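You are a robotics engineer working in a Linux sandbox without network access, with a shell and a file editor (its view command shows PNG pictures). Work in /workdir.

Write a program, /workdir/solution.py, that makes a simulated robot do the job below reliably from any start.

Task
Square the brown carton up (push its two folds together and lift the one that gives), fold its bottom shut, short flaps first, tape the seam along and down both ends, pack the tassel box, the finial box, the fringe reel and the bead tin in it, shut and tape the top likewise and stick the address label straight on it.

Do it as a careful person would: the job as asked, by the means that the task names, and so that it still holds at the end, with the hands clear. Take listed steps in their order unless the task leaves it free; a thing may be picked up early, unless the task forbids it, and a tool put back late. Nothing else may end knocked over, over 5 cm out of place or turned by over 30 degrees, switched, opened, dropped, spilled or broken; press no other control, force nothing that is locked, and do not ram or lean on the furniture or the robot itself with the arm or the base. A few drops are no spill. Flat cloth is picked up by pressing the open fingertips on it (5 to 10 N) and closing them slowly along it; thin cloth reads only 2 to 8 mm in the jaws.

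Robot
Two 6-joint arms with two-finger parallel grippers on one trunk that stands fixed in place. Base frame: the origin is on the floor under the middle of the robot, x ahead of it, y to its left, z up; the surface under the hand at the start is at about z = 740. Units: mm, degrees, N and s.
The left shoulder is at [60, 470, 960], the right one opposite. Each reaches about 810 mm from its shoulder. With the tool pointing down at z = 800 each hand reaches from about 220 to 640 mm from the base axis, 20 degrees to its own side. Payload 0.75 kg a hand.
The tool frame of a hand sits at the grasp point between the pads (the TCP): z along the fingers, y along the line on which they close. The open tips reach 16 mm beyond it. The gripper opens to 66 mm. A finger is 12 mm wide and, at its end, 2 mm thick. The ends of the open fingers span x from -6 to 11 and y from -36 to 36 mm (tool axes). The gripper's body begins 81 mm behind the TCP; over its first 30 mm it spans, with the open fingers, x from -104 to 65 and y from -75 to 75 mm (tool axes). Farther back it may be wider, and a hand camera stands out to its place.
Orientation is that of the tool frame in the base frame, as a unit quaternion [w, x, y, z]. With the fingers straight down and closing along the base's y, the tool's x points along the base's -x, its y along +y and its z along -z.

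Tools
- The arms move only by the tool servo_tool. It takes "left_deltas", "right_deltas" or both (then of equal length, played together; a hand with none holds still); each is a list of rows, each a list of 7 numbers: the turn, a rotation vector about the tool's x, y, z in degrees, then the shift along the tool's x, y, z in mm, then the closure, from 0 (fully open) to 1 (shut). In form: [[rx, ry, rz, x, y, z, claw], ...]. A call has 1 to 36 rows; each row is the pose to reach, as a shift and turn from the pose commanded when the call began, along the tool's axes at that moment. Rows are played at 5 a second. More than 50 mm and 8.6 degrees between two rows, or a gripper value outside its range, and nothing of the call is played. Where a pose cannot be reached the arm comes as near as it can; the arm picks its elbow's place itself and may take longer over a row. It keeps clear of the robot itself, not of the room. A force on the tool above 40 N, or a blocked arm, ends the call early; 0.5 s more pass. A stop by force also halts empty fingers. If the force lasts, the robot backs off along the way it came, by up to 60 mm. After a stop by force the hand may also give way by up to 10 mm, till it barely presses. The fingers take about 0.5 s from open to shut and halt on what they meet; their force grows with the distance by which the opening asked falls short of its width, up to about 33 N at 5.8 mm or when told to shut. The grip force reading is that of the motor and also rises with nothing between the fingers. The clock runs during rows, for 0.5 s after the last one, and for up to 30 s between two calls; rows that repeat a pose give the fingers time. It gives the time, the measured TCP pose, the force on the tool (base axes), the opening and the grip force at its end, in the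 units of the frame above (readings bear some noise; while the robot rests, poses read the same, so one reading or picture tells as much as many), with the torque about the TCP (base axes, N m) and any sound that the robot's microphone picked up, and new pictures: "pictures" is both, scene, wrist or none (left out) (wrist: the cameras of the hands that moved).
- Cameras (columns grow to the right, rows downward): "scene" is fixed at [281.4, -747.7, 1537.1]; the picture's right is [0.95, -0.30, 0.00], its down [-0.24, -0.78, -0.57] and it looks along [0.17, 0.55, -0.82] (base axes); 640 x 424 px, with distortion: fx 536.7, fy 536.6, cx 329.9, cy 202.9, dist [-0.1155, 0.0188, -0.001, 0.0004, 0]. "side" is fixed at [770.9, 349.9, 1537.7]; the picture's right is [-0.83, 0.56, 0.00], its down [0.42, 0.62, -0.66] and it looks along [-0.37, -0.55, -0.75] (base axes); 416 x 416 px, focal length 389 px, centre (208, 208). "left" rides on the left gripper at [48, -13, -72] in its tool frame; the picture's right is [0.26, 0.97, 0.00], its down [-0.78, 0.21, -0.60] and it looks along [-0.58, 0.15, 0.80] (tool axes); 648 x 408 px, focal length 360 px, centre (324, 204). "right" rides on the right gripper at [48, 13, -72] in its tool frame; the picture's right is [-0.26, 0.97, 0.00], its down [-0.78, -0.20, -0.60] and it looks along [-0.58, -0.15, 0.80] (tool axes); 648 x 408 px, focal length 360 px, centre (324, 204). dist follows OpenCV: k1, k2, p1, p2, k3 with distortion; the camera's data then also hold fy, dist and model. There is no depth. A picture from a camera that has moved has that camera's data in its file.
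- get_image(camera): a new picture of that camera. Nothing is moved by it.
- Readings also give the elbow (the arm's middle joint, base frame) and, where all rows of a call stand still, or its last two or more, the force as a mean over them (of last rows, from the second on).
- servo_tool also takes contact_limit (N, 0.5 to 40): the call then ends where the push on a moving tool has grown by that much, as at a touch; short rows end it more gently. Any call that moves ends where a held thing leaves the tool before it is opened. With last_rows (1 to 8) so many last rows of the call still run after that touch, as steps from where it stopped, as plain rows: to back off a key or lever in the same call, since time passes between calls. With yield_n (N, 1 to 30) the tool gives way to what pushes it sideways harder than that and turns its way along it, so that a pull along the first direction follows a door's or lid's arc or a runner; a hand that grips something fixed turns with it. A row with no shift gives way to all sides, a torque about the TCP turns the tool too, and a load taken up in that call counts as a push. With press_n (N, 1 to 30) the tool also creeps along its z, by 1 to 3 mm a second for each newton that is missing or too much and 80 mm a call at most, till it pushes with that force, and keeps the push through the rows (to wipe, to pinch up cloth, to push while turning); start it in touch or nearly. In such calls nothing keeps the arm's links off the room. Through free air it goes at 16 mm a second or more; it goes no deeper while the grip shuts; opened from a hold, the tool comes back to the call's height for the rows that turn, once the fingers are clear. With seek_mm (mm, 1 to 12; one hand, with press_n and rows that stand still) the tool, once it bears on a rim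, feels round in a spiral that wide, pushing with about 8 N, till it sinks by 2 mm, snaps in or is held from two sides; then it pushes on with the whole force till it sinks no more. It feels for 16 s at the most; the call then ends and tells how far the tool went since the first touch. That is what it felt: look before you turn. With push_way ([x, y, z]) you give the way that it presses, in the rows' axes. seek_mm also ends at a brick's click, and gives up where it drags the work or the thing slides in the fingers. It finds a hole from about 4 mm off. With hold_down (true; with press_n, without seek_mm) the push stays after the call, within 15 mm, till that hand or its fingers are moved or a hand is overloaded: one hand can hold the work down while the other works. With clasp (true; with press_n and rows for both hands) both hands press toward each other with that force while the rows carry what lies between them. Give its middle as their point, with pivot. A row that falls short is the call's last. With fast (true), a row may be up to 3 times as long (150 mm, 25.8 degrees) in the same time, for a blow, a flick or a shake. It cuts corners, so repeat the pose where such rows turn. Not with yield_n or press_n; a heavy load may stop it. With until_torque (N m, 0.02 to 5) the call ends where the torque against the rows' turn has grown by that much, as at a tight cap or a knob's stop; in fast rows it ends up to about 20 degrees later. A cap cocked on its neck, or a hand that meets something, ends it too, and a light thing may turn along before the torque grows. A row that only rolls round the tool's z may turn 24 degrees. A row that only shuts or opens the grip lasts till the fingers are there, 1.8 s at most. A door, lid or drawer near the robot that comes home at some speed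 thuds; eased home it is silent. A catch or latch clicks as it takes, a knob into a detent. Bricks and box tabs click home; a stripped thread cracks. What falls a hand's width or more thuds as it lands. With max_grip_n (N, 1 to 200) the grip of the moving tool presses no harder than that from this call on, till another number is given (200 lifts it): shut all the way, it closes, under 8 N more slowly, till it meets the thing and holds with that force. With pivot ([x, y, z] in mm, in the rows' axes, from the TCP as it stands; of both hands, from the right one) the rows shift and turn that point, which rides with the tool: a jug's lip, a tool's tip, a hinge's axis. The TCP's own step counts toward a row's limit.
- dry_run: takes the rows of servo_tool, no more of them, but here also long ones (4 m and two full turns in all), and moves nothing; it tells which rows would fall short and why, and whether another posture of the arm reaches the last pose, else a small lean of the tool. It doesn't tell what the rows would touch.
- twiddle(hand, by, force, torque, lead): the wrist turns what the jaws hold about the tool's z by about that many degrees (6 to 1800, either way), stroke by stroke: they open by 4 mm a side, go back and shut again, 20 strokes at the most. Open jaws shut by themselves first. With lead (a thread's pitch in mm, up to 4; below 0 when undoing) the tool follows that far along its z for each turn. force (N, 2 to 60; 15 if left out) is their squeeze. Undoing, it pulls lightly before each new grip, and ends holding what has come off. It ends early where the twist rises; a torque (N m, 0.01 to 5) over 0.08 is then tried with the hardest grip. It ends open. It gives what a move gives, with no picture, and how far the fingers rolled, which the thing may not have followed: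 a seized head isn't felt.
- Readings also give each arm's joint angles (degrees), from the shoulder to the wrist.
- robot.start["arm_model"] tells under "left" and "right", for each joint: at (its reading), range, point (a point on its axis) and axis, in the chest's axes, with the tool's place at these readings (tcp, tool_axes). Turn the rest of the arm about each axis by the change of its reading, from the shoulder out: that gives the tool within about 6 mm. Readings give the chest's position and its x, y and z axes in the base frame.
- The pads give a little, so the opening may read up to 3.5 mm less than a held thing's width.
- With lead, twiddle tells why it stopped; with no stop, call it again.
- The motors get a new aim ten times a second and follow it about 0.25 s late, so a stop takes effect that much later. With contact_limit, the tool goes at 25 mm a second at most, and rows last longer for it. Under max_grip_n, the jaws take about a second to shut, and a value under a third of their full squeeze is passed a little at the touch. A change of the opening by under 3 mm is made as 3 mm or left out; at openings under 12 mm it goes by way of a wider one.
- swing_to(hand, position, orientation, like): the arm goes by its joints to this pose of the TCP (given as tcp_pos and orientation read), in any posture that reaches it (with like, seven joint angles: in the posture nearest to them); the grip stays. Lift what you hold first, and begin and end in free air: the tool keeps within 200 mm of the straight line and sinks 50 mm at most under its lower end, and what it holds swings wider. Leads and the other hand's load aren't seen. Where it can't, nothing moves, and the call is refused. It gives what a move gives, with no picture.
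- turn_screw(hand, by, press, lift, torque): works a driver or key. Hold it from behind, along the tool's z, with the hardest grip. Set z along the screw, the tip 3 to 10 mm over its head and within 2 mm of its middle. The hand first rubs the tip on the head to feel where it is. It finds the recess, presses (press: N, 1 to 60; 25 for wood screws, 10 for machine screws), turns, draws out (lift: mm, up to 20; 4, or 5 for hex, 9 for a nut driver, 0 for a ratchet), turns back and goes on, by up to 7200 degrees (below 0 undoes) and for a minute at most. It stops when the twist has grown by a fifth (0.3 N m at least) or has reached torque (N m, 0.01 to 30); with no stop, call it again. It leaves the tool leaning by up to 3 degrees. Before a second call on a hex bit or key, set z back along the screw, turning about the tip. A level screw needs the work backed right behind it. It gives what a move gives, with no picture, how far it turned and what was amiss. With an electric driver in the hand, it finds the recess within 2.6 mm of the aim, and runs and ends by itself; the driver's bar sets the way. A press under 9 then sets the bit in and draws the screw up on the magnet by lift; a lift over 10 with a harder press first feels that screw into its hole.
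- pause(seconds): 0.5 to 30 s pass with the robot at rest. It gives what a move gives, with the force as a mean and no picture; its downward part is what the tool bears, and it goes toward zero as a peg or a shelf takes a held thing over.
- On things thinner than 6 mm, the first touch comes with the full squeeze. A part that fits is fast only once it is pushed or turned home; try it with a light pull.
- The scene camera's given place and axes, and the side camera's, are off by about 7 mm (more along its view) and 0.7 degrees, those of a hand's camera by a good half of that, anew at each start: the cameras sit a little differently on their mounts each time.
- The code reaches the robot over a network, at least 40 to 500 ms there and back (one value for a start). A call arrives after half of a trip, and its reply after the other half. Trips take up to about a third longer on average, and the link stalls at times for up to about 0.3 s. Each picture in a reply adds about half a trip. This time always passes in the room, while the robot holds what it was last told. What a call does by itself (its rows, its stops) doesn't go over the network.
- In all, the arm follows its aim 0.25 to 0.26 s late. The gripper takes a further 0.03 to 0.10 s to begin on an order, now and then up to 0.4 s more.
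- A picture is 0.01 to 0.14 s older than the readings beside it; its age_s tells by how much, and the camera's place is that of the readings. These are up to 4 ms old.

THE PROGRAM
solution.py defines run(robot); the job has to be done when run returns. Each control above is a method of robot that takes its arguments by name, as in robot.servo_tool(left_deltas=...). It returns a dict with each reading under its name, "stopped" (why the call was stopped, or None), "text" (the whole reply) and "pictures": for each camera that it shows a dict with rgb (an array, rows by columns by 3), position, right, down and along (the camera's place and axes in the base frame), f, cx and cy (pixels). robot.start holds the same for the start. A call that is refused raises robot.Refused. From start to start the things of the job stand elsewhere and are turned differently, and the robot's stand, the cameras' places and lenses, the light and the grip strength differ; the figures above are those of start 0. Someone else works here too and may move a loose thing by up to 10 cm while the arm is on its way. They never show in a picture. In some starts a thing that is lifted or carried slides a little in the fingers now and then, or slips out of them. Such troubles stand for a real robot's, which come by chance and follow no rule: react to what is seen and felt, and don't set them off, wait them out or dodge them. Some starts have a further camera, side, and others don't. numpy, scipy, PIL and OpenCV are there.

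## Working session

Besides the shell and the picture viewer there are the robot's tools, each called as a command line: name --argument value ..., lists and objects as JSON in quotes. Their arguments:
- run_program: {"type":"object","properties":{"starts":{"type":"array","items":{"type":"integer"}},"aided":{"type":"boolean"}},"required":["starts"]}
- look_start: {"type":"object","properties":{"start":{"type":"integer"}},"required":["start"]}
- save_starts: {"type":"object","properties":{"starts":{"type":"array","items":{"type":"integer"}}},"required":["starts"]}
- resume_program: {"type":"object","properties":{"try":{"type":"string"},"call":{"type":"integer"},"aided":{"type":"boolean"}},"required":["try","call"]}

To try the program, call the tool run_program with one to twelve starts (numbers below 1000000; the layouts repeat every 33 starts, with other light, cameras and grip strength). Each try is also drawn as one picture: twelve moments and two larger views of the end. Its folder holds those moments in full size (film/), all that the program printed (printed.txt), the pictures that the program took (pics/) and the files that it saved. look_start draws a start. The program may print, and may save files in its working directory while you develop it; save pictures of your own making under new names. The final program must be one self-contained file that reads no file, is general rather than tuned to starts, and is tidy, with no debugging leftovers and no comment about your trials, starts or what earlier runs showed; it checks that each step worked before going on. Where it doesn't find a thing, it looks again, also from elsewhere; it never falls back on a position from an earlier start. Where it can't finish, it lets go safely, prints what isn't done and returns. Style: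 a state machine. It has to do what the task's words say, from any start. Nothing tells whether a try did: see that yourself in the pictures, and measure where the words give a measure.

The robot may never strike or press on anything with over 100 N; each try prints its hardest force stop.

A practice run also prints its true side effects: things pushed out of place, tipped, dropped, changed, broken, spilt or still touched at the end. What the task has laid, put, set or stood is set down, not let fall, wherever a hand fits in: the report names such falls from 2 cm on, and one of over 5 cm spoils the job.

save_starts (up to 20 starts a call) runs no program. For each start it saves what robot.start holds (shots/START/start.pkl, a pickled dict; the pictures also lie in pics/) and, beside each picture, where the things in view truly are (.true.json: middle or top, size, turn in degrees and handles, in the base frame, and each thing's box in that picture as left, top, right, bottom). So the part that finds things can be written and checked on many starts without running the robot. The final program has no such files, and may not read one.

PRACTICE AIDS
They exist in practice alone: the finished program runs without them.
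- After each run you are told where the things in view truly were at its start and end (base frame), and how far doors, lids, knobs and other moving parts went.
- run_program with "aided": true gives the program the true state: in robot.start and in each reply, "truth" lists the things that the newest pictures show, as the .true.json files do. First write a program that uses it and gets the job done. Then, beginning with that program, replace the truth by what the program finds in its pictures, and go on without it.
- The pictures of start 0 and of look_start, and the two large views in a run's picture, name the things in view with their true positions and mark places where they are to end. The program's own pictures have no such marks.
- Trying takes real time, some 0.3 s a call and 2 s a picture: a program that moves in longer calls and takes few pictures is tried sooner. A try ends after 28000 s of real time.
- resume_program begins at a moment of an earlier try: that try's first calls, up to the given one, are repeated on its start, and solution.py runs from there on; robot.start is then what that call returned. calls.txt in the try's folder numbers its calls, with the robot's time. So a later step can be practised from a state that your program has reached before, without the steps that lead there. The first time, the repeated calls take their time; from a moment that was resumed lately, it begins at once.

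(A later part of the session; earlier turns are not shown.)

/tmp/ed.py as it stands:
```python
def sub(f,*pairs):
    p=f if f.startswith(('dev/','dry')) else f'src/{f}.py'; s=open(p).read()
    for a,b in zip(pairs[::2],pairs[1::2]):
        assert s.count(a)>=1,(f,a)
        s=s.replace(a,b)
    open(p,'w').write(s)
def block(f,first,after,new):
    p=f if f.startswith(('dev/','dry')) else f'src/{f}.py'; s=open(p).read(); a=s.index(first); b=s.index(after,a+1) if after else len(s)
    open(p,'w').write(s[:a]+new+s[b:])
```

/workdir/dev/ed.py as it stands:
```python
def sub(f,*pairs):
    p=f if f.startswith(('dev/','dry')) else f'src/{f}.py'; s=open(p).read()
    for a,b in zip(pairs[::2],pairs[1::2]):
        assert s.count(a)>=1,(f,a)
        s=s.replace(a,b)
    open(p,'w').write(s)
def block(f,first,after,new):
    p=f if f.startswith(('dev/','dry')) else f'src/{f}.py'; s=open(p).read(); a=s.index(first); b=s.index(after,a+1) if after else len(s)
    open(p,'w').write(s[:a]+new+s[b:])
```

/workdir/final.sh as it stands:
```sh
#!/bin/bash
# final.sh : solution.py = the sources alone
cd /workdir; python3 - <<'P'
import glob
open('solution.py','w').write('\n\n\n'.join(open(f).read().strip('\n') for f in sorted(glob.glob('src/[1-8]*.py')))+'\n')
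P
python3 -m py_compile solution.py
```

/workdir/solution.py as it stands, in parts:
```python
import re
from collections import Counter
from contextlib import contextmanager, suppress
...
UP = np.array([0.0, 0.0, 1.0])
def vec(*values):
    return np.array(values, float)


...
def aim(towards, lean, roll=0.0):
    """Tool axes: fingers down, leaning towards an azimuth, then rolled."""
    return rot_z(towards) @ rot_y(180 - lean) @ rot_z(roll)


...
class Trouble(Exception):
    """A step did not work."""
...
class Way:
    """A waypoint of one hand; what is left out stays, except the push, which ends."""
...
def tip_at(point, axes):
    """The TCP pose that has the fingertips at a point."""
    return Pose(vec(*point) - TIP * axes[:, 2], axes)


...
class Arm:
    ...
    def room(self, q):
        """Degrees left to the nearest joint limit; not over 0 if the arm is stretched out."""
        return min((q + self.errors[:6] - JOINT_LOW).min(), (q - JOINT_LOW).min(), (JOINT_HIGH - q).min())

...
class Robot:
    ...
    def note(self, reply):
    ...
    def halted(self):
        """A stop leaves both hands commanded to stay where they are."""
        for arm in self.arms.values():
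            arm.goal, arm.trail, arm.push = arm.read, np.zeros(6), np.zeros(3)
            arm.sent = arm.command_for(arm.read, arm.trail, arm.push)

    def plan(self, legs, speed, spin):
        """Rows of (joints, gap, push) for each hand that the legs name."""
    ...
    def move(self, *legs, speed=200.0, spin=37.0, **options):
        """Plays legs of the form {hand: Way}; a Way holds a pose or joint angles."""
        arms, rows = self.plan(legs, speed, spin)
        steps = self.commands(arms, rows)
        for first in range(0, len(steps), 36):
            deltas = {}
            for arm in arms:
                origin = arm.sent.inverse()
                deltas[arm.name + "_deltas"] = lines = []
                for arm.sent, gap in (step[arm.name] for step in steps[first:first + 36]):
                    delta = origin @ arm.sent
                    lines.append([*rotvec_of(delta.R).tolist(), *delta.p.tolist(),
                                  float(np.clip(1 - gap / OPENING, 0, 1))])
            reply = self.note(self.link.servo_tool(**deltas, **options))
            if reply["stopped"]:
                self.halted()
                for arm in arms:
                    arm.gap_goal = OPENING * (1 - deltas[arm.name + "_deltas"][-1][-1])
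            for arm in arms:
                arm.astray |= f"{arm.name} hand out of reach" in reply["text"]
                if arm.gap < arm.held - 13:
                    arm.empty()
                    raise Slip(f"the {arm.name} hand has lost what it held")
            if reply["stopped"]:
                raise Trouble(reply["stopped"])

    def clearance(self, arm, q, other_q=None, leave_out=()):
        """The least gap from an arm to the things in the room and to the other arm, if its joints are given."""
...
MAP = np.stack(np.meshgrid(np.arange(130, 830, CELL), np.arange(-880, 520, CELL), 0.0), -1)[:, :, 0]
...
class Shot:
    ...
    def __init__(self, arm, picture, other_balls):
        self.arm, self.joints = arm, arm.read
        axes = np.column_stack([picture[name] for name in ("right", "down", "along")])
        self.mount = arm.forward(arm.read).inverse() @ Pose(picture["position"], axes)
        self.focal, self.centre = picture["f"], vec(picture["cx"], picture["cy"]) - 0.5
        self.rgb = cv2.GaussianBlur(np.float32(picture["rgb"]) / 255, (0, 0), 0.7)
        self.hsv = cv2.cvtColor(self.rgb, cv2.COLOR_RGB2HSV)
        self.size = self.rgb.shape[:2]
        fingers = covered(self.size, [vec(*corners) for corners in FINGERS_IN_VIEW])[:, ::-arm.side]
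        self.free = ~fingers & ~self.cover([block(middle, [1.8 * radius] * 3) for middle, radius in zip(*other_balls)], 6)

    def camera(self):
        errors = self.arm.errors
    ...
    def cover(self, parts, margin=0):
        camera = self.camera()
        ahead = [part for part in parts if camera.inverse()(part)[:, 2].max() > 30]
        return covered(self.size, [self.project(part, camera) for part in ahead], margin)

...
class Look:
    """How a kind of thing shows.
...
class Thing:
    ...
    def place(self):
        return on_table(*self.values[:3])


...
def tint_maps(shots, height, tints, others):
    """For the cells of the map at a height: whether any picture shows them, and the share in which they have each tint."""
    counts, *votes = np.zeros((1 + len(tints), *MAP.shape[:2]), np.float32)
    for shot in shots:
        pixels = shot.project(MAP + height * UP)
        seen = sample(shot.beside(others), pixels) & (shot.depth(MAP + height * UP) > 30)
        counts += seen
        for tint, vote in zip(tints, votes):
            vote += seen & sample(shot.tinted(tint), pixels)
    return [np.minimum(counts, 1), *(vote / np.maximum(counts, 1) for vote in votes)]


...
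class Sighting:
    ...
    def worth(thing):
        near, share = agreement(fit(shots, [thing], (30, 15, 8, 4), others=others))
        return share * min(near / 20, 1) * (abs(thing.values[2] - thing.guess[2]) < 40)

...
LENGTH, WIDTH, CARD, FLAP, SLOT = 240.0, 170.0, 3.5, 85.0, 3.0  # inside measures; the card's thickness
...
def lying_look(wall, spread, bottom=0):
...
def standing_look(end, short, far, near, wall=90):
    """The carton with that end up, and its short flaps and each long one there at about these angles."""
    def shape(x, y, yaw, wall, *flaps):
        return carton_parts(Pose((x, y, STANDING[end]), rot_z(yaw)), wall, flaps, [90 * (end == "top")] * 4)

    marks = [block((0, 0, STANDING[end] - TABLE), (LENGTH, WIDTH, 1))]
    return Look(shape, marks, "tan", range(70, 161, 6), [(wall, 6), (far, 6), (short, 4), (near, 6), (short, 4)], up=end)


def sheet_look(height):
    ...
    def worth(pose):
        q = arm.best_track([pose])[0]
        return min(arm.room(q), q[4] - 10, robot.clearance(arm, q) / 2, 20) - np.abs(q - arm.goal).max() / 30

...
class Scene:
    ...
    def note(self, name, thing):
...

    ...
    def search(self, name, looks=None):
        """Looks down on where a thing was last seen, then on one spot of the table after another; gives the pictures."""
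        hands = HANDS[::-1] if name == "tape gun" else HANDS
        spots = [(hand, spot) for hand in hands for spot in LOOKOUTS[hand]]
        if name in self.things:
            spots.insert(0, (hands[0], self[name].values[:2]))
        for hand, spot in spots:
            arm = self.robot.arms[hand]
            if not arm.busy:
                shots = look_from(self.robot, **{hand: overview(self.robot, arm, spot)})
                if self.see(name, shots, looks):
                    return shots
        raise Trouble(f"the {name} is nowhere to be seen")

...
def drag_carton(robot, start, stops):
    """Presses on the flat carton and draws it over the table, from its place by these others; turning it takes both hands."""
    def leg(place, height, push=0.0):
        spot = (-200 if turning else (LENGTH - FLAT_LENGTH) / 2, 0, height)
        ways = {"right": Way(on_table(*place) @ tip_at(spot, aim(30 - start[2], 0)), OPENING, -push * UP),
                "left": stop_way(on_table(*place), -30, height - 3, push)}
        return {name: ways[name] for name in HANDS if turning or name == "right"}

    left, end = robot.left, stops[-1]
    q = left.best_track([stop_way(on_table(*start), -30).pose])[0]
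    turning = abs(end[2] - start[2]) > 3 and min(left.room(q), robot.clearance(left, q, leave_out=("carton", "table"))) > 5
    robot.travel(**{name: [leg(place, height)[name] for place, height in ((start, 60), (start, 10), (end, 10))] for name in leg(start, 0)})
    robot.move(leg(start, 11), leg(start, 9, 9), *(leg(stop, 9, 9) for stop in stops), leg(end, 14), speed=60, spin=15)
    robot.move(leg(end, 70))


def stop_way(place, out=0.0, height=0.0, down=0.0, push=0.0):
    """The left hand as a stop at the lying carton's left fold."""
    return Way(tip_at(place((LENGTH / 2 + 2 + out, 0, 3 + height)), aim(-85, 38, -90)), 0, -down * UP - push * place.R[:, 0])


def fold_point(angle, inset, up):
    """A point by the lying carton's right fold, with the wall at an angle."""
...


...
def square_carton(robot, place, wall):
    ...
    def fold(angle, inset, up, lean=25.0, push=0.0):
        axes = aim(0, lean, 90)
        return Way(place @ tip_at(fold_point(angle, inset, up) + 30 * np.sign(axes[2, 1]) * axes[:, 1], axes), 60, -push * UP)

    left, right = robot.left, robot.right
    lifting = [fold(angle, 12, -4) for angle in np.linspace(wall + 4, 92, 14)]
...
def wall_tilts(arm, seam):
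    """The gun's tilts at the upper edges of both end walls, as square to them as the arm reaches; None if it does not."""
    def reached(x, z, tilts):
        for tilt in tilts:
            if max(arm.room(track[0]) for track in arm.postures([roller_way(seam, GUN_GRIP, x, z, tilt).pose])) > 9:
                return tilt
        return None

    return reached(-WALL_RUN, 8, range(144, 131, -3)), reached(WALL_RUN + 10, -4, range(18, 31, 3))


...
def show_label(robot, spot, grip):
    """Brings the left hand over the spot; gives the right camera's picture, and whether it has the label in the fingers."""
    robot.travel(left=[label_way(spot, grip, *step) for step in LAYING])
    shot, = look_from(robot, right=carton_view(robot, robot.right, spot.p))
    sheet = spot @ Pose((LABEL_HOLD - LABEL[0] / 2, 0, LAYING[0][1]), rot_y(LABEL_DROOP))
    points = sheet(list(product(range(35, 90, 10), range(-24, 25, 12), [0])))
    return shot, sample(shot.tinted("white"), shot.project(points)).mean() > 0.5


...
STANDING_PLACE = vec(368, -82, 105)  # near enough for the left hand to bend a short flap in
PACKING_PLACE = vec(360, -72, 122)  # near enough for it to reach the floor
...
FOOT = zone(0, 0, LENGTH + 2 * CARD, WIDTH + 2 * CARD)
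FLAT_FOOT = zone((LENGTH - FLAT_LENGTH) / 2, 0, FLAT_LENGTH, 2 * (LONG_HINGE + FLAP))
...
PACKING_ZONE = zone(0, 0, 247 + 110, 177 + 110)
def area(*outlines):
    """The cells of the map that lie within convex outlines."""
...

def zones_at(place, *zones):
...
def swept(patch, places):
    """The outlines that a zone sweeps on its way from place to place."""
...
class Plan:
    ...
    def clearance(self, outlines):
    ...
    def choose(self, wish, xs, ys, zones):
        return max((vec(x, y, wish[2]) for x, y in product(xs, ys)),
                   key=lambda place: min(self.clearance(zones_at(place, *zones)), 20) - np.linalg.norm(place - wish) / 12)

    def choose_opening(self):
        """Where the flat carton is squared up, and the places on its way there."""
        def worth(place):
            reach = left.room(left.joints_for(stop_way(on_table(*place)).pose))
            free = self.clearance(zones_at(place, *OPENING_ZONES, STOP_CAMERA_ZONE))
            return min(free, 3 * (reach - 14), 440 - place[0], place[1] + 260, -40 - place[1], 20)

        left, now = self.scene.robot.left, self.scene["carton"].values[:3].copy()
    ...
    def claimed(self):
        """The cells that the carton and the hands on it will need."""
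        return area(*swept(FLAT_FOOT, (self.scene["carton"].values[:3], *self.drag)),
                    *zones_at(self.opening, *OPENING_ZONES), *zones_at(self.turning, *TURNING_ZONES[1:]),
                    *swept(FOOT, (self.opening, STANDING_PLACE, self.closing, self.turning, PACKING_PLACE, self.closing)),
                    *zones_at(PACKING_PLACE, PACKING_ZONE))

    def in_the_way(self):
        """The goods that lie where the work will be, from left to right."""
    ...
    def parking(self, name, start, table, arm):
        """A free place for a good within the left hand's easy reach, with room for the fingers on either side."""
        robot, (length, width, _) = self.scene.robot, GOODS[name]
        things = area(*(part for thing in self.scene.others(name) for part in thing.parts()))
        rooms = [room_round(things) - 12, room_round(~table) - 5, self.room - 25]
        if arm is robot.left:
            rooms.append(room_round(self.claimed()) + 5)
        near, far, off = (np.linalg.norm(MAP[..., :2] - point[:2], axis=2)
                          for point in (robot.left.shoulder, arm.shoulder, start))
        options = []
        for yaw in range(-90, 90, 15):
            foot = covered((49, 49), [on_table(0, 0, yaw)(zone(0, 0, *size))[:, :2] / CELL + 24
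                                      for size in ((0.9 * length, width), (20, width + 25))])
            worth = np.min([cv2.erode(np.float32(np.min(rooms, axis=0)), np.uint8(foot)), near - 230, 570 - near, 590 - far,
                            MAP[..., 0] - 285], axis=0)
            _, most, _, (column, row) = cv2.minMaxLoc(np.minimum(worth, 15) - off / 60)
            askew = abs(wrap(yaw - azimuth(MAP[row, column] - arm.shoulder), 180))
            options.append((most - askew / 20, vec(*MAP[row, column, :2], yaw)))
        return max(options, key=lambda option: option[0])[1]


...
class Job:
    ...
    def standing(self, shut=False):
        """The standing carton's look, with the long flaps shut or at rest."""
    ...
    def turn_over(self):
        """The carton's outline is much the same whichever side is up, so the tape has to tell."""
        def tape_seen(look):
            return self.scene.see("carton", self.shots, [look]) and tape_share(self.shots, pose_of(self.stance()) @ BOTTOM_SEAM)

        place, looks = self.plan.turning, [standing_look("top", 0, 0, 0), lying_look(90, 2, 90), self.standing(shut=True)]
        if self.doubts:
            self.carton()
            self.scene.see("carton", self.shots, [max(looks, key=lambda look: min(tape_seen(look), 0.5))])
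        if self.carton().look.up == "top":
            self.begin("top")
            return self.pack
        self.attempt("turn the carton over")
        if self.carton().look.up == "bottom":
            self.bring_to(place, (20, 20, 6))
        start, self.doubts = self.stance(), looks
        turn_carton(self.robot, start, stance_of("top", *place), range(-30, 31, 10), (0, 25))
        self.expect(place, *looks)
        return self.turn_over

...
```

```bash
cd /workdir && python3 - <<'E'
exec(open('dev/ed.py').read())
sub('30_seeing','''        self.free = ~fingers & ~self.cover([block(middle, [1.8 * radius] * 3) for middle, radius in zip(*other_balls)],
                                           6)
''','''        other_arm = self.cover([block(middle, [1.8 * radius] * 3) for middle, radius in zip(*other_balls)], 6)
        self.free = ~fingers & ~other_arm
''','"""For the cells of the map at a height: whether any picture shows them, and the share in which they have each tint."""',
'"""For the map\'s cells at a height: whether any picture shows them, and the share in which they have each tint."""')
sub('35_things','''    return Look(shape, marks, "tan", range(70, 161, 6), [(wall, 6), (far, 6), (short, 4), (near, 6), (short, 4)],
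                up=end)
''','''    angles = [(wall, 6), (far, 6), (short, 4), (near, 6), (short, 4)]
    return Look(shape, marks, "tan", range(70, 161, 6), angles, up=end)
''')
sub('39_scene','"""Looks down on where a thing was last seen, then on one spot of the table after another; gives the pictures."""',
'"""Looks down on where a thing was last seen, then on one spot after another; gives the pictures."""')
sub('40_carton','''    turning = abs(end[2] - start[2]) > 3 and min(left.room(q),
                                                 robot.clearance(left, q, leave_out=("carton", "table"))) > 5
''','''    left_fits = min(left.room(q), robot.clearance(left, q, leave_out=("carton", "table"))) > 5
    turning = left_fits and abs(end[2] - start[2]) > 3
''','''    return Way(tip_at(place((LENGTH / 2 + 2 + out, 0, 3 + height)), aim(-85, 38, -90)),
               0, -down * UP - push * place.R[:, 0])
''','''    pose = tip_at(place((LENGTH / 2 + 2 + out, 0, 3 + height)), aim(-85, 38, -90))
    return Way(pose, 0, -down * UP - push * place.R[:, 0])
''','''        return Way(place @ tip_at(fold_point(angle, inset, up) + 30 * np.sign(axes[2, 1]) * axes[:, 1], axes),
                   60, -push * UP)
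''','''        point = fold_point(angle, inset, up) + 30 * np.sign(axes[2, 1]) * axes[:, 1]
        return Way(place @ tip_at(point, axes), 60, -push * UP)
''')
sub('50_tape','''"""The gun's tilts at the upper edges of both end walls, as square to them as the arm reaches; None if it does not."""''',
'''"""The gun's tilts at the upper edges of both end walls, as square to them as the arm reaches, or else None."""''')
sub('70_label','''"""Brings the left hand over the spot; gives the right camera's picture, and whether it has the label in the fingers."""''',
'''"""Brings the left hand over the spot; gives the right camera's picture, and whether that shows the label held."""''')
sub('80_places','''        return max((vec(x, y, wish[2]) for x, y in product(xs, ys)),
                   key=lambda place: min(self.clearance(zones_at(place, *zones)),
                                         20) - np.linalg.norm(place - wish) / 12)
''','''        def worth(place):
            return min(self.clearance(zones_at(place, *zones)), 20) - np.linalg.norm(place - wish) / 12

        return max((vec(x, y, wish[2]) for x, y in product(xs, ys)), key=worth)
''','''        return area(*swept(FLAT_FOOT, (self.scene["carton"].values[:3], *self.drag)),
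''','''        stops = (self.opening, STANDING_PLACE, self.closing, self.turning, PACKING_PLACE, self.closing)
        return area(*swept(FLAT_FOOT, (self.scene["carton"].values[:3], *self.drag)),
''','''                    *swept(FOOT,
                           (self.opening, STANDING_PLACE, self.closing, self.turning, PACKING_PLACE, self.closing)),
                    *zones_at(PACKING_PLACE, PACKING_ZONE))
''','''                    *swept(FOOT, stops), *zones_at(PACKING_PLACE, PACKING_ZONE))
''','''                            near - 230, 570 - near, 590 - far,
                            MAP[..., 0] - 285], axis=0)
''','''                            near - 230, 570 - near, 590 - far, MAP[..., 0] - 285], axis=0)
''')
sub('85_job','''        place, looks = self.plan.turning, [standing_look("top", 0, 0, 0), lying_look(90, 2, 90),
                                           self.standing(shut=True)]
''','''        place = self.plan.turning
        looks = [standing_look("top", 0, 0, 0), lying_look(90, 2, 90), self.standing(shut=True)]
''')
sub('20_arms','''            reply = self.note(self.link.servo_tool(**deltas, **options))
''','''            try:
                reply = self.note(self.link.servo_tool(**deltas, **options))
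            except self.link.Refused as why:
                self.halted()
                raise Trouble(f"a move is refused: {why}")
''')
sub('10_geometry','import re\n','''"""Sets a flat carton up, tapes its bottom, packs four goods in it, tapes its top and labels it.

The hands' cameras find the things and the errors of the arms' readings. The joints are soft, so a hand pushes by
being sent as far beyond its goal as the joints will give. `Job`, at the end, is the state machine.
Units are mm, degrees and N, in the base frame unless another one is named.
"""

import re
''')
E
python3 dev/wrap.py; ./final.sh; awk 'length>120' solution.py | wc -l; diff -r /tmp/src_before src | grep -c '^[<>]'; sed -n 1,30p dry.py | cut -c1-200; cat dryall.sh
```

```text
0
158
# dry.py [starts..] : the whole job offline, kinematic, with the truth for vision; prints the least clearances of each step
import sys
exec(open('/workdir/dev/off.py').read()); exec(open('/workdir/dev/col.py').read())
from truth import things
TABLES=pickle.load(open('/workdir/dev/tables.pkl','rb'))
def layout(s):
    T=things(s)
    for f in sorted(glob.glob(f'/workdir/runs/*_start{s}/survey.pkl'))[-1:]: T={**T,**pickle.load(open(f,'rb'))[1]}
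    for f in sorted(glob.glob(f'/workdir/runs/*_start{s}/truth0.pkl'))[-1:]: T={**T,**pickle.load(open(f,'rb'))}
    L={n:vec(*T[t]['centre'][:2],wrap(T[t]['yaw']+{'carton':180,'label':90}.get(n,0))) for n,t in TN.items() if t in T}
    L.setdefault('carton',vec(L['label'][0]-100,L['label'][1]-250,90))
    L.setdefault('tape gun',vec(*on_table(*L['carton'])((-400,-30,0))[:2],5))
    return L
_sample=sample; SAMPLE=lambda im,*a,**k:np.ones(3) if im is None else _sample(im,*a,**k)
LIMIT=3; VERBOSE='-v' in sys.argv
def dry(s):
    g=globals(); L=layout(s); job=Job(FakeLink(s)); r=job.robot; d=Dry(r); g['D']=d; d.scene=job.scene; out=[]
    g['snap']=lambda *a:type('S',(),{'shows':lambda *a:True,'tinted':lambda *a:None,'project':lambda *a:None})(); g['is_shut']=lambda *a:True; g['tape_share']=lambda *a:1; g['locate']=lambda sh,l,o,e:
    g['feel_handle']=lambda *a:0
    g['calibrate']=lambda *a:{n:Thing(LOOKS[n],*v) for n,v in L.items()}
    def table(*a):
        if s in TABLES: return TABLES[s]
        P=np.array(list(L.values())); x=max(185,min(290,P[1:,0].min()-45)); return (MAP[...,0]>x)&(MAP[...,1]<max(P[:,1].max()+130,300))
    g['table_in']=table
    job.scene.see=lambda name,shots,looks=None:(looks and job.scene.note(name,Thing(looks[0],*job.scene[name].values[:3]))) or True
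    def watch(fn,skip=(),grip=None):
        meth=fn in('hover','pick','put'); f=ORIG.setdefault(fn,getattr(Hold,fn) if meth else g[fn])
        def w(*a,**k):
            old=d.skip; nm=a[0].name if meth else a[1] if fn=='stow' else ''; d.skip=set(skip)|{nm}
            if fn=='pick': d.grip=GOODS[nm][1]
#!/bin/bash
cd /workdir; (python3 dry.py 0 1 2 3 4 5 6 7 8 9 10 11 > /tmp/d1.txt 2>&1 &  python3 dry.py 12 13 14 15 16 17 18 19 20 21 22 > /tmp/d2.txt 2>&1; wait); cat /tmp/d1.txt /tmp/d2.txt | sed "s/[(),']//g; s/ l 15//g; s/  */ /g" | cut -c1-200
```

```bash
cd /workdir && python3 dry.py 2 9 2>&1 | sed "s/[(),']//g; s/ l 15//g; s/  */ /g" | cut -c1-160 | tail -12; ./final.sh; grep -nE "open\(|pickle|truth|SPY" solution.py | head; md5sum solution.py
```

```text
#2 706s 247c cpu22 open [ 380. -180. 104.] E [ 382. -152.] turn [ 388. -150.] [bead 338 190 fini 438 212 tass 478 292 drag 380 -180 104]
 slide_carton @124-126 l.cam/label:2
#9 736s 266c cpu23 open [ 420. -150. 104.] E [ 382. -152.] turn [ 388. -150.] [fini 435 168 frin 338 198 tass 535 188 drag 420 -150 104 bead l 25 480 108]
abe74a78f1fad2d1d1ffe16cb27c34d8  solution.py
```

run_program --starts '[23,24,25,26,27,28,29,30,31,32]'

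```text
start 23: the program ran to its end; ended at 353 s after 152 calls; force stops 0; side effects: none; picture: runs/076_start23/film.png
truly, at the start (base frame, mm): brown carton middle [497.0, -246.0, 742.0], turned -117.0 degrees; tassel box middle [335.0, -30.0, 755.0], turned -139.0 degrees; brown carton inside top [457.0, -226.0, 828.0], turned -117.0 degrees; finial box middle [332.0, 206.0, 757.0], turned 67.0 degrees; fringe reel middle [471.0, -45.0, 759.0], turned -33.0 degrees; bead tin middle [544.0, 176.0, 757.0], turned 83.0 degrees; address label middle [597.0, 9.0, 815.0], turned -109.0 degrees; brown carton front bottom flap middle [413.0, -204.0, 742.0], turned to 0.0 degrees (shut 90.0, open 0.0); brown carton left bottom flap middle [432.0, -175.0, 749.0], turned to 0.0 degrees (shut 90.0, open 0.0); brown carton back bottom flap middle [336.0, -356.0, 752.0], turned to 0.0 degrees (shut 90.0, open 0.0); brown carton left wall middle [512.0, -215.0, 749.0], turned to 2.0 degrees (shut 90.0, open 0.0); brown carton right bottom flap middle [324.0, -389.0, 745.0], turned to -0.0 degrees (shut 90.0, open 0.0); brown carton back wall middle [420.0, -398.0, 752.0], turned to 178.0 degrees (shut 90.0, open 0.0); brown carton right wall middle [404.0, -430.0, 745.0], turned to 2.0 degrees (shut 90.0, open 0.0); brown carton left top flap middle [593.0, -255.0, 749.0], turned to 0.0 degrees (shut 90.0, open 0.0); brown carton front top flap middle [580.0, -289.0, 742.0], turned to 0.0 degrees (shut 90.0, open 0.0)
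truly, at the end (base frame, mm): brown carton middle [394.0, -161.0, 742.0], turned -108.0 degrees; tassel box middle [473.0, 108.0, 755.0], turned -45.0 degrees; brown carton inside top [351.0, -147.0, 828.0], turned -108.0 degrees; finial box middle [332.0, 206.0, 757.0], turned 67.0 degrees; fringe reel middle [422.0, 194.0, 759.0], turned 27.0 degrees; bead tin middle [544.0, 176.0, 757.0], turned 83.0 degrees; address label middle [597.0, 9.0, 815.0], turned -109.0 degrees; red tape gun middle [497.0, -671.0, 769.0], turned 13.0 degrees; brown carton right top flap middle [415.0, -384.0, 745.0], turned to 0.2 degrees (shut 90.0, open 0.0); brown carton right wall middle [330.0, -356.0, 745.0], turned to 2.0 degrees (shut 90.0, open 0.0); brown carton back top flap middle [430.0, -352.0, 752.0], turned to -0.0 degrees (shut 90.0, open 0.0); brown carton back wall middle [341.0, -322.0, 752.0], turned to 178.0 degrees (shut 90.0, open 0.0); brown carton right bottom flap middle [244.0, -328.0, 745.0], turned to 0.1 degrees (shut 90.0, open 0.0); brown carton back bottom flap middle [252.0, -293.0, 751.0], turned to 0.2 degrees (shut 90.0, open 0.0)
truly, parts that move: brown carton front bottom flap turns from 90 (shut) to 0 (open) degrees: 0 at the start, 0 to 0.6 on the way, 0.5 at the end; brown carton left bottom flap turns from 90 (shut) to 0 (open) degrees: 0 at the start, -3.8 to 0 on the way, -0.3 at the end; brown carton back bottom flap turns from 90 (shut) to 0 (open) degrees: 0 at the start, 0 to 5.6 on the way, 0.2 at the end; brown carton left wall turns from 90 (shut) to 0 (open) degrees: 2 at the start, 2 to 12 on the way, 2 at the end; brown carton right bottom flap turns from 90 (shut) to 0 (open) degrees: -0 at the start, -4.5 to 0.1 on the way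, 0.1 at the end; brown carton back wall turns from 90 (shut) to 0 (open) degrees: 178 at the start, 168 to 178 on the way, 178 at the end; brown carton right wall turns from 90 (shut) to 0 (open) degrees: 2 at the start, 2 to 12 on the way, 2 at the end; brown carton left top flap turns from 90 (shut) to 0 (open) degrees: 0 at the start, -0.3 to 0 on the way, -0.1 at the end
square_up: stopped in row 18 (left hand): the arm was blocked (hand on something outside); the commanded pose is now the measured one
square_up: stopped in row 18 (left hand): the arm was blocked (hand on something outside); the commanded pose is now the measured one
square_up: stopped in row 18 (left hand): the arm was blocked (hand on something outside); the commanded pose is now the measured one
square_up: stopped in row 18 (left hand): the arm was blocked (hand on something outside); the commanded pose is now the measured one
Not done: the job from the step 'square_up' at the carton's bottom on (cannot make the folds give).

start 24: the program ran to its end; ended at 792 s after 328 calls; force stops 0; side effects: none; picture: runs/076_start24/film.png
truly, at the start (base frame, mm): brown carton middle [428.0, -124.0, 742.0], turned -53.0 degrees; tassel box middle [323.0, 69.0, 755.0], turned -7.0 degrees; brown carton inside top [392.0, -151.0, 828.0], turned -53.0 degrees; finial box middle [342.0, 225.0, 757.0], turned -44.0 degrees; fringe reel middle [454.0, 134.0, 759.0], turned 110.0 degrees; bead tin middle [508.0, 231.0, 757.0], turned 77.0 degrees; address label middle [566.0, 109.0, 815.0], turned -112.0 degrees; brown carton left bottom flap middle [335.0, -150.0, 749.0], turned to 0.0 degrees (shut 90.0, open 0.0); brown carton front bottom flap middle [352.0, -180.0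, 742.0], turned to 0.0 degrees (shut 90.0, open 0.0); brown carton left wall middle [407.0, -96.0, 749.0], turned to 2.0 degrees (shut 90.0, open 0.0); brown carton back bottom flap middle [454.0, -316.0, 752.0], turned to 0.0 degrees (shut 90.0, open 0.0); brown carton left top flap middle [479.0, -42.0, 749.0], turned to 0.0 degrees (shut 90.0, open 0.0); brown carton front top flap middle [503.0, -68.0, 742.0], turned to 0.0 degrees (shut 90.0, open 0.0); brown carton back wall middle [529.0, -260.0, 752.0], turned to 178.0 degrees (shut 90.0, open 0.0); brown carton back top flap middle [604.0, -204.0, 752.0], turned to 0.0 degrees (shut 90.0, open 0.0); label feeder middle [590.0, 100.0, 777.0], turned -112.0 degrees
truly, at the end (base frame, mm): brown carton middle [456.0, -94.0, 792.0], turned -43.0 degrees; tassel box middle [429.0, -124.0, 762.0], turned -46.0 degrees; brown carton inside top [397.0, -158.0, 748.0], turned -43.0 degrees; finial box middle [370.0, -184.0, 764.0], turned -44.0 degrees; fringe reel middle [424.0, -126.0, 796.0], turned 113.0 degrees; bead tin middle [367.0, -188.0, 799.0], turned 60.0 degrees; address label middle [416.0, -119.0, 845.0], turned -133.0 degrees; brown carton right top flap middle [453.0, -209.0, 839.0], turned to 90.0 degrees (shut 90.0, open 0.0); brown carton back top flap middle [364.0, -187.0, 843.0], turned to 90.3 degrees (shut 90.0, open 0.0); red tape gun middle [505.0, -501.0, 769.0], turned 11.0 degrees; brown carton back wall middle [334.0, -219.0, 792.0], turned to 88.5 degrees (shut 90.0, open 0.0); brown carton right wall middle [484.0, -239.0, 792.0], turned to 91.5 degrees (shut 90.0, open 0.0); brown carton front top flap middle [426.0, -126.0, 843.0], turned to 90.3 degrees (shut 90.0, open 0.0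); brown carton left top flap middle [336.0, -104.0, 838.0], turned to 91.5 degrees (shut 90.0, open 0.0); brown carton back bottom flap middle [364.0, -187.0, 742.0], turned to 90.0 degrees (shut 90.0, open 0.0)
truly, parts that move: brown carton left bottom flap turns from 90 (shut) to 0 (open) degrees: 0 at the start, 0 to 168.1 on the way, 89.7 at the end; brown carton front bottom flap turns from 90 (shut) to 0 (open) degrees: 0 at the start, 0 to 90.3 on the way, 90 at the end; brown carton left wall turns from 90 (shut) to 0 (open) degrees: 2 at the start, 2 to 135 on the way, 91.5 at the end; brown carton back bottom flap turns from 90 (shut) to 0 (open) degrees: 0 at the start, 0 to 90.3 on the way, 90 at the end; brown carton left top flap turns from 90 (shut) to 0 (open) degrees: 0 at the start, 0 to 168.2 on the way, 91.5 at the end; brown carton front top flap turns from 90 (shut) to 0 (open) degrees: 0 at the start, 0 to 90.3 on the way, 90.3 at the end; brown carton back wall turns from 90 (shut) to 0 (open) degrees: 178 at the start, 45 to 178 on the way, 88.5 at the end; brown carton back top flap turns from 90 (shut) to 0 (open) degrees: 0 at the start, -4.5 to 90.3 on the way, 90.3 at the end
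The job is done.

start 25: the program ran to its end; ended at 1034 s after 442 calls; force stops 0; side effects: none; picture: runs/076_start25/film.png
truly, at the start (base frame, mm): brown carton middle [499.0, -219.0, 742.0], turned -82.0 degrees; tassel box middle [427.0, -44.0, 755.0], turned 4.0 degrees; brown carton inside top [455.0, -225.0, 828.0], turned -82.0 degrees; finial box middle [363.0, 68.0, 757.0], turned -5.0 degrees; fringe reel middle [467.0, 58.0, 759.0], turned -42.0 degrees; bead tin middle [448.0, 163.0, 757.0], turned 58.0 degrees; address label middle [568.0, 107.0, 815.0], turned -94.0 degrees; brown carton front bottom flap middle [406.0, -231.0, 742.0], turned to 0.0 degrees (shut 90.0, open 0.0); brown carton left bottom flap middle [405.0, -196.0, 749.0], turned to 0.0 degrees (shut 90.0, open 0.0); brown carton left wall middle [495.0, -184.0, 749.0], turned to 2.0 degrees (shut 90.0, open 0.0); brown carton back bottom flap middle [429.0, -400.0, 752.0], turned to 0.0 degrees (shut 90.0, open 0.0); brown carton back wall middle [522.0, -387.0, 752.0], turned to 178.0 degrees (shut 90.0, open 0.0); brown carton front top flap middle [592.0, -206.0, 742.0], turned to 0.0 degrees (shut 90.0, open 0.0); brown carton left top flap middle [584.0, -172.0, 749.0], turned to 0.0 degrees (shut 90.0, open 0.0); brown carton back top flap middle [615.0, -375.0, 752.0], turned to 0.0 degrees (shut 90.0, open 0.0); pale spindle middle [510.0, 754.0, 791.0], turned -90.0 degrees
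truly, at the end (base frame, mm): brown carton middle [436.0, -95.0, 792.0], turned -46.0 degrees; tassel box middle [397.0, -128.0, 762.0], turned 132.0 degrees; brown carton inside top [374.0, -155.0, 748.0], turned -46.0 degrees; finial box middle [346.0, -181.0, 763.0], turned -45.0 degrees; fringe reel middle [403.0, -124.0, 796.0], turned -72.0 degrees; bead tin middle [342.0, -182.0, 797.0], turned 62.0 degrees; address label middle [393.0, -118.0, 845.0], turned -136.0 degrees; brown carton right top flap middle [428.0, -210.0, 839.0], turned to 90.0 degrees (shut 90.0, open 0.0); brown carton back top flap middle [339.0, -182.0, 843.0], turned to 90.3 degrees (shut 90.0, open 0.0); brown carton right wall middle [457.0, -242.0, 792.0], turned to 91.5 degrees (shut 90.0, open 0.0); brown carton back wall middle [308.0, -212.0, 792.0], turned to 88.5 degrees (shut 90.0, open 0.0); brown carton front top flap middle [405.0, -125.0, 843.0], turned to 90.3 degrees (shut 90.0, open 0.0); brown carton left top flap middle [317.0, -98.0, 838.0], turned to 91.2 degrees (shut 90.0, open 0.0); brown carton back bottom flap middle [339.0, -182.0, 742.0], turned to 90.0 degrees (shut 90.0, open 0.0)
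truly, parts that move: brown carton front bottom flap turns from 90 (shut) to 0 (open) degrees: 0 at the start, 0 to 90.3 on the way, 90 at the end; brown carton left bottom flap turns from 90 (shut) to 0 (open) degrees: 0 at the start, 0 to 167.2 on the way, 89.7 at the end; brown carton left wall turns from 90 (shut) to 0 (open) degrees: 2 at the start, 2 to 135 on the way, 91.5 at the end; brown carton back bottom flap turns from 90 (shut) to 0 (open) degrees: 0 at the start, 0 to 90.3 on the way, 90 at the end; brown carton back wall turns from 90 (shut) to 0 (open) degrees: 178 at the start, 45 to 178 on the way, 88.5 at the end; brown carton front top flap turns from 90 (shut) to 0 (open) degrees: 0 at the start, -0.2 to 90.3 on the way, 90.3 at the end; brown carton left top flap turns from 90 (shut) to 0 (open) degrees: 0 at the start, 0 to 167.4 on the way, 91.2 at the end; brown carton back top flap turns from 90 (shut) to 0 (open) degrees: 0 at the start, -4.7 to 90.3 on the way, 90.3 at the end
tape: the right hand has lost what it held
The job is done.

start 26: the program ran to its end; ended at 586 s after 224 calls; force stops 0; side effects: order tassels is still touched; picture: runs/076_start26/film.png
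truly, at the start (base frame, mm): brown carton middle [427.0, -145.0, 742.0], turned -72.0 degrees; tassel box middle [332.0, 132.0, 755.0], turned 83.0 degrees; brown carton inside top [385.0, -159.0, 828.0], turned -72.0 degrees; finial box middle [415.0, 180.0, 757.0], turned -78.0 degrees; fringe reel middle [423.0, 72.0, 759.0], turned -78.0 degrees; bead tin middle [374.0, 295.0, 757.0], turned -62.0 degrees; address label middle [576.0, 162.0, 815.0], turned -78.0 degrees; brown carton left bottom flap middle [331.0, -139.0, 749.0], turned to 0.0 degrees (shut 90.0, open 0.0); brown carton left wall middle [416.0, -112.0, 749.0], turned to 2.0 degrees (shut 90.0, open 0.0); brown carton front bottom flap middle [338.0, -174.0, 742.0], turned to 0.0 degrees (shut 90.0, open 0.0); brown carton left top flap middle [502.0, -84.0, 749.0], turned to 0.0 degrees (shut 90.0, open 0.0); brown carton front top flap middle [516.0, -117.0, 742.0], turned to 0.0 degrees (shut 90.0, open 0.0); brown carton back bottom flap middle [390.0, -336.0, 752.0], turned to 0.0 degrees (shut 90.0, open 0.0); brown carton back wall middle [479.0, -307.0, 752.0], turned to 178.0 degrees (shut 90.0, open 0.0); brown carton right bottom flap middle [404.0, -368.0, 745.0], turned to -0.0 degrees (shut 90.0, open 0.0); brown carton right wall middle [490.0, -341.0, 745.0], turned to 2.0 degrees (shut 90.0, open 0.0)
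truly, at the end (base frame, mm): brown carton middle [434.0, -23.0, 792.0], turned -57.0 degrees; tassel box middle [296.0, 192.0, 871.0], turned -44.0 degrees; brown carton inside top [361.0, -70.0, 748.0], turned -57.0 degrees; finial box middle [415.0, 180.0, 757.0], turned -78.0 degrees; fringe reel middle [487.0, 266.0, 759.0], turned -67.0 degrees; bead tin middle [374.0, 295.0, 757.0], turned -62.0 degrees; address label middle [576.0, 162.0, 815.0], turned -78.0 degrees; brown carton left top flap middle [293.0, 34.0, 882.0], turned to -0.0 degrees (shut 90.0, open 0.0); brown carton left wall middle [293.0, 34.0, 792.0], turned to 92.1 degrees (shut 90.0, open 0.0); brown carton left bottom flap middle [315.0, -3.0, 746.0], turned to 90.0 degrees (shut 90.0, open 0.0); brown carton front top flap middle [433.0, -23.0, 886.0], turned to 1.0 degrees (shut 90.0, open 0.0); brown carton front bottom flap middle [397.0, -47.0, 742.0], turned to 90.2 degrees (shut 90.0, open 0.0); brown carton back top flap middle [285.0, -112.0, 886.0], turned to 0.3 degrees (shut 90.0, open 0.0); brown carton back bottom flap middle [321.0, -89.0, 742.0], turned to 90.3 degrees (shut 90.0, open 0.0); brown carton back wall middle [285.0, -112.0, 792.0], turned to 87.9 degrees (shut 90.0, open 0.0); label feeder middle [601.0, 167.0, 777.0], turned -78.0 degrees
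truly, parts that move: brown carton left bottom flap turns from 90 (shut) to 0 (open) degrees: 0 at the start, 0 to 167.2 on the way, 90 at the end; brown carton left wall turns from 90 (shut) to 0 (open) degrees: 2 at the start, 2 to 135 on the way, 92.1 at the end; brown carton front bottom flap turns from 90 (shut) to 0 (open) degrees: 0 at the start, 0 to 90.3 on the way, 90.2 at the end; brown carton left top flap turns from 90 (shut) to 0 (open) degrees: 0 at the start, 0 to 0 on the way, -0 at the end; brown carton front top flap turns from 90 (shut) to 0 (open) degrees: 0 at the start, 0 to 5.2 on the way, 1 at the end; brown carton back bottom flap turns from 90 (shut) to 0 (open) degrees: 0 at the start, 0 to 90.3 on the way, 90.3 at the end; brown carton back wall turns from 90 (shut) to 0 (open) degrees: 178 at the start, 45 to 178 on the way, 87.9 at the end; brown carton right bottom flap turns from 90 (shut) to 0 (open) degrees: -0 at the start, -0 to 159 on the way, 90 at the end
pack: the tassel box is not between the fingers
pack: the left arm cannot swing: it found no way there; nothing moved
pack: the left arm cannot swing: it found no way there; nothing moved
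pack: the left arm cannot swing: it found no way there; nothing moved
pack: the left arm cannot swing: it found no way there; nothing moved
Not done: the job from the step 'pack' at the carton's top on (cannot pack the tassel box).

start 27: the program ran to its end; ended at 839 s after 347 calls; force stops 0; side effects: none; picture: runs/076_start27/film.png
truly, at the start (base frame, mm): brown carton middle [485.0, -65.0, 742.0], turned -90.0 degrees; tassel box middle [370.0, 140.0, 755.0], turned -2.0 degrees; brown carton inside top [440.0, -65.0, 828.0], turned -90.0 degrees; finial box middle [375.0, 242.0, 757.0], turned 161.0 degrees; fringe reel middle [391.0, 317.0, 759.0], turned 93.0 degrees; bead tin middle [496.0, 156.0, 757.0], turned -42.0 degrees; address label middle [590.0, 180.0, 815.0], turned -90.0 degrees; brown carton front bottom flap middle [391.0, -65.0, 742.0], turned to 0.0 degrees (shut 90.0, open 0.0); brown carton left bottom flap middle [395.0, -30.0, 749.0], turned to 0.0 degrees (shut 90.0, open 0.0); brown carton back bottom flap middle [391.0, -235.0, 752.0], turned to 0.0 degrees (shut 90.0, open 0.0); brown carton right bottom flap middle [395.0, -270.0, 745.0], turned to -0.0 degrees (shut 90.0, open 0.0); brown carton left wall middle [485.0, -30.0, 749.0], turned to 2.0 degrees (shut 90.0, open 0.0); brown carton back wall middle [485.0, -235.0, 752.0], turned to 178.0 degrees (shut 90.0, open 0.0); brown carton right wall middle [485.0, -270.0, 745.0], turned to 2.0 degrees (shut 90.0, open 0.0); label feeder middle [616.0, 180.0, 777.0], turned -90.0 degrees; brown carton left top flap middle [575.0, -30.0, 749.0], turned to 0.0 degrees (shut 90.0, open 0.0)
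truly, at the end (base frame, mm): brown carton middle [460.0, -94.0, 792.0], turned -42.0 degrees; tassel box middle [439.0, -120.0, 762.0], turned -42.0 degrees; brown carton inside top [402.0, -158.0, 748.0], turned -42.0 degrees; finial box middle [375.0, -184.0, 764.0], turned 136.0 degrees; fringe reel middle [437.0, -121.0, 796.0], turned 37.0 degrees; bead tin middle [378.0, -189.0, 799.0], turned -60.0 degrees; address label middle [417.0, -120.0, 845.0], turned -133.0 degrees; brown carton right top flap middle [459.0, -208.0, 839.0], turned to 90.1 degrees (shut 90.0, open 0.0); brown carton back top flap middle [369.0, -187.0, 843.0], turned to 90.3 degrees (shut 90.0, open 0.0); red tape gun middle [510.0, -484.0, 769.0], turned 4.0 degrees; brown carton back wall middle [340.0, -219.0, 792.0], turned to 88.4 degrees (shut 90.0, open 0.0); brown carton right wall middle [490.0, -239.0, 792.0], turned to 91.6 degrees (shut 90.0, open 0.0); label feeder middle [616.0, 180.0, 777.0], turned -90.0 degrees; brown carton front top flap middle [431.0, -126.0, 843.0], turned to 90.3 degrees (shut 90.0, open 0.0); brown carton left top flap middle [341.0, -104.0, 838.0], turned to 91.6 degrees (shut 90.0, open 0.0); brown carton back bottom flap middle [369.0, -187.0, 742.0], turned to 90.0 degrees (shut 90.0, open 0.0)
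truly, parts that move: brown carton front bottom flap turns from 90 (shut) to 0 (open) degrees: 0 at the start, 0 to 90.3 on the way, 90 at the end; brown carton left bottom flap turns from 90 (shut) to 0 (open) degrees: 0 at the start, 0 to 167.5 on the way, 89.7 at the end; brown carton back bottom flap turns from 90 (shut) to 0 (open) degrees: 0 at the start, 0 to 90.3 on the way, 90 at the end; brown carton right bottom flap turns from 90 (shut) to 0 (open) degrees: -0 at the start, -0 to 159.1 on the way, 89.7 at the end; brown carton left wall turns from 90 (shut) to 0 (open) degrees: 2 at the start, 2 to 135 on the way, 91.6 at the end; brown carton back wall turns from 90 (shut) to 0 (open) degrees: 178 at the start, 45 to 178 on the way, 88.4 at the end; brown carton right wall turns from 90 (shut) to 0 (open) degrees: 2 at the start, 2 to 135 on the way, 91.6 at the end; brown carton left top flap turns from 90 (shut) to 0 (open) degrees: 0 at the start, 0 to 167.7 on the way, 91.6 at the end
The job is done.

start 28: the program ran to its end; ended at 817 s after 344 calls; force stops 0; side effects: none; picture: runs/076_start28/film.png
truly, at the start (base frame, mm): brown carton middle [403.0, -65.0, 742.0], turned -101.0 degrees; tassel box middle [431.0, 427.0, 755.0], turned -74.0 degrees; brown carton inside top [359.0, -56.0, 828.0], turned -101.0 degrees; finial box middle [323.0, 230.0, 757.0], turned 92.0 degrees; fringe reel middle [439.0, 157.0, 759.0], turned -64.0 degrees; bead tin middle [446.0, 307.0, 757.0], turned -159.0 degrees; address label middle [555.0, 230.0, 815.0], turned -110.0 degrees; brown carton front bottom flap middle [311.0, -46.0, 742.0], turned to 0.0 degrees (shut 90.0, open 0.0); brown carton left bottom flap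 middle [322.0, -12.0, 749.0], turned to 0.0 degrees (shut 90.0, open 0.0); brown carton left wall middle [410.0, -30.0, 749.0], turned to 2.0 degrees (shut 90.0, open 0.0); brown carton back bottom flap middle [277.0, -212.0, 752.0], turned to 0.0 degrees (shut 90.0, open 0.0); brown carton back wall middle [369.0, -231.0, 752.0], turned to 178.0 degrees (shut 90.0, open 0.0); brown carton left top flap middle [498.0, -48.0, 749.0], turned to 0.0 degrees (shut 90.0, open 0.0); brown carton front top flap middle [495.0, -83.0, 742.0], turned to 0.0 degrees (shut 90.0, open 0.0); brown carton back top flap middle [461.0, -250.0, 752.0], turned to 0.0 degrees (shut 90.0, open 0.0); label feeder middle [579.0, 222.0, 777.0], turned -110.0 degrees
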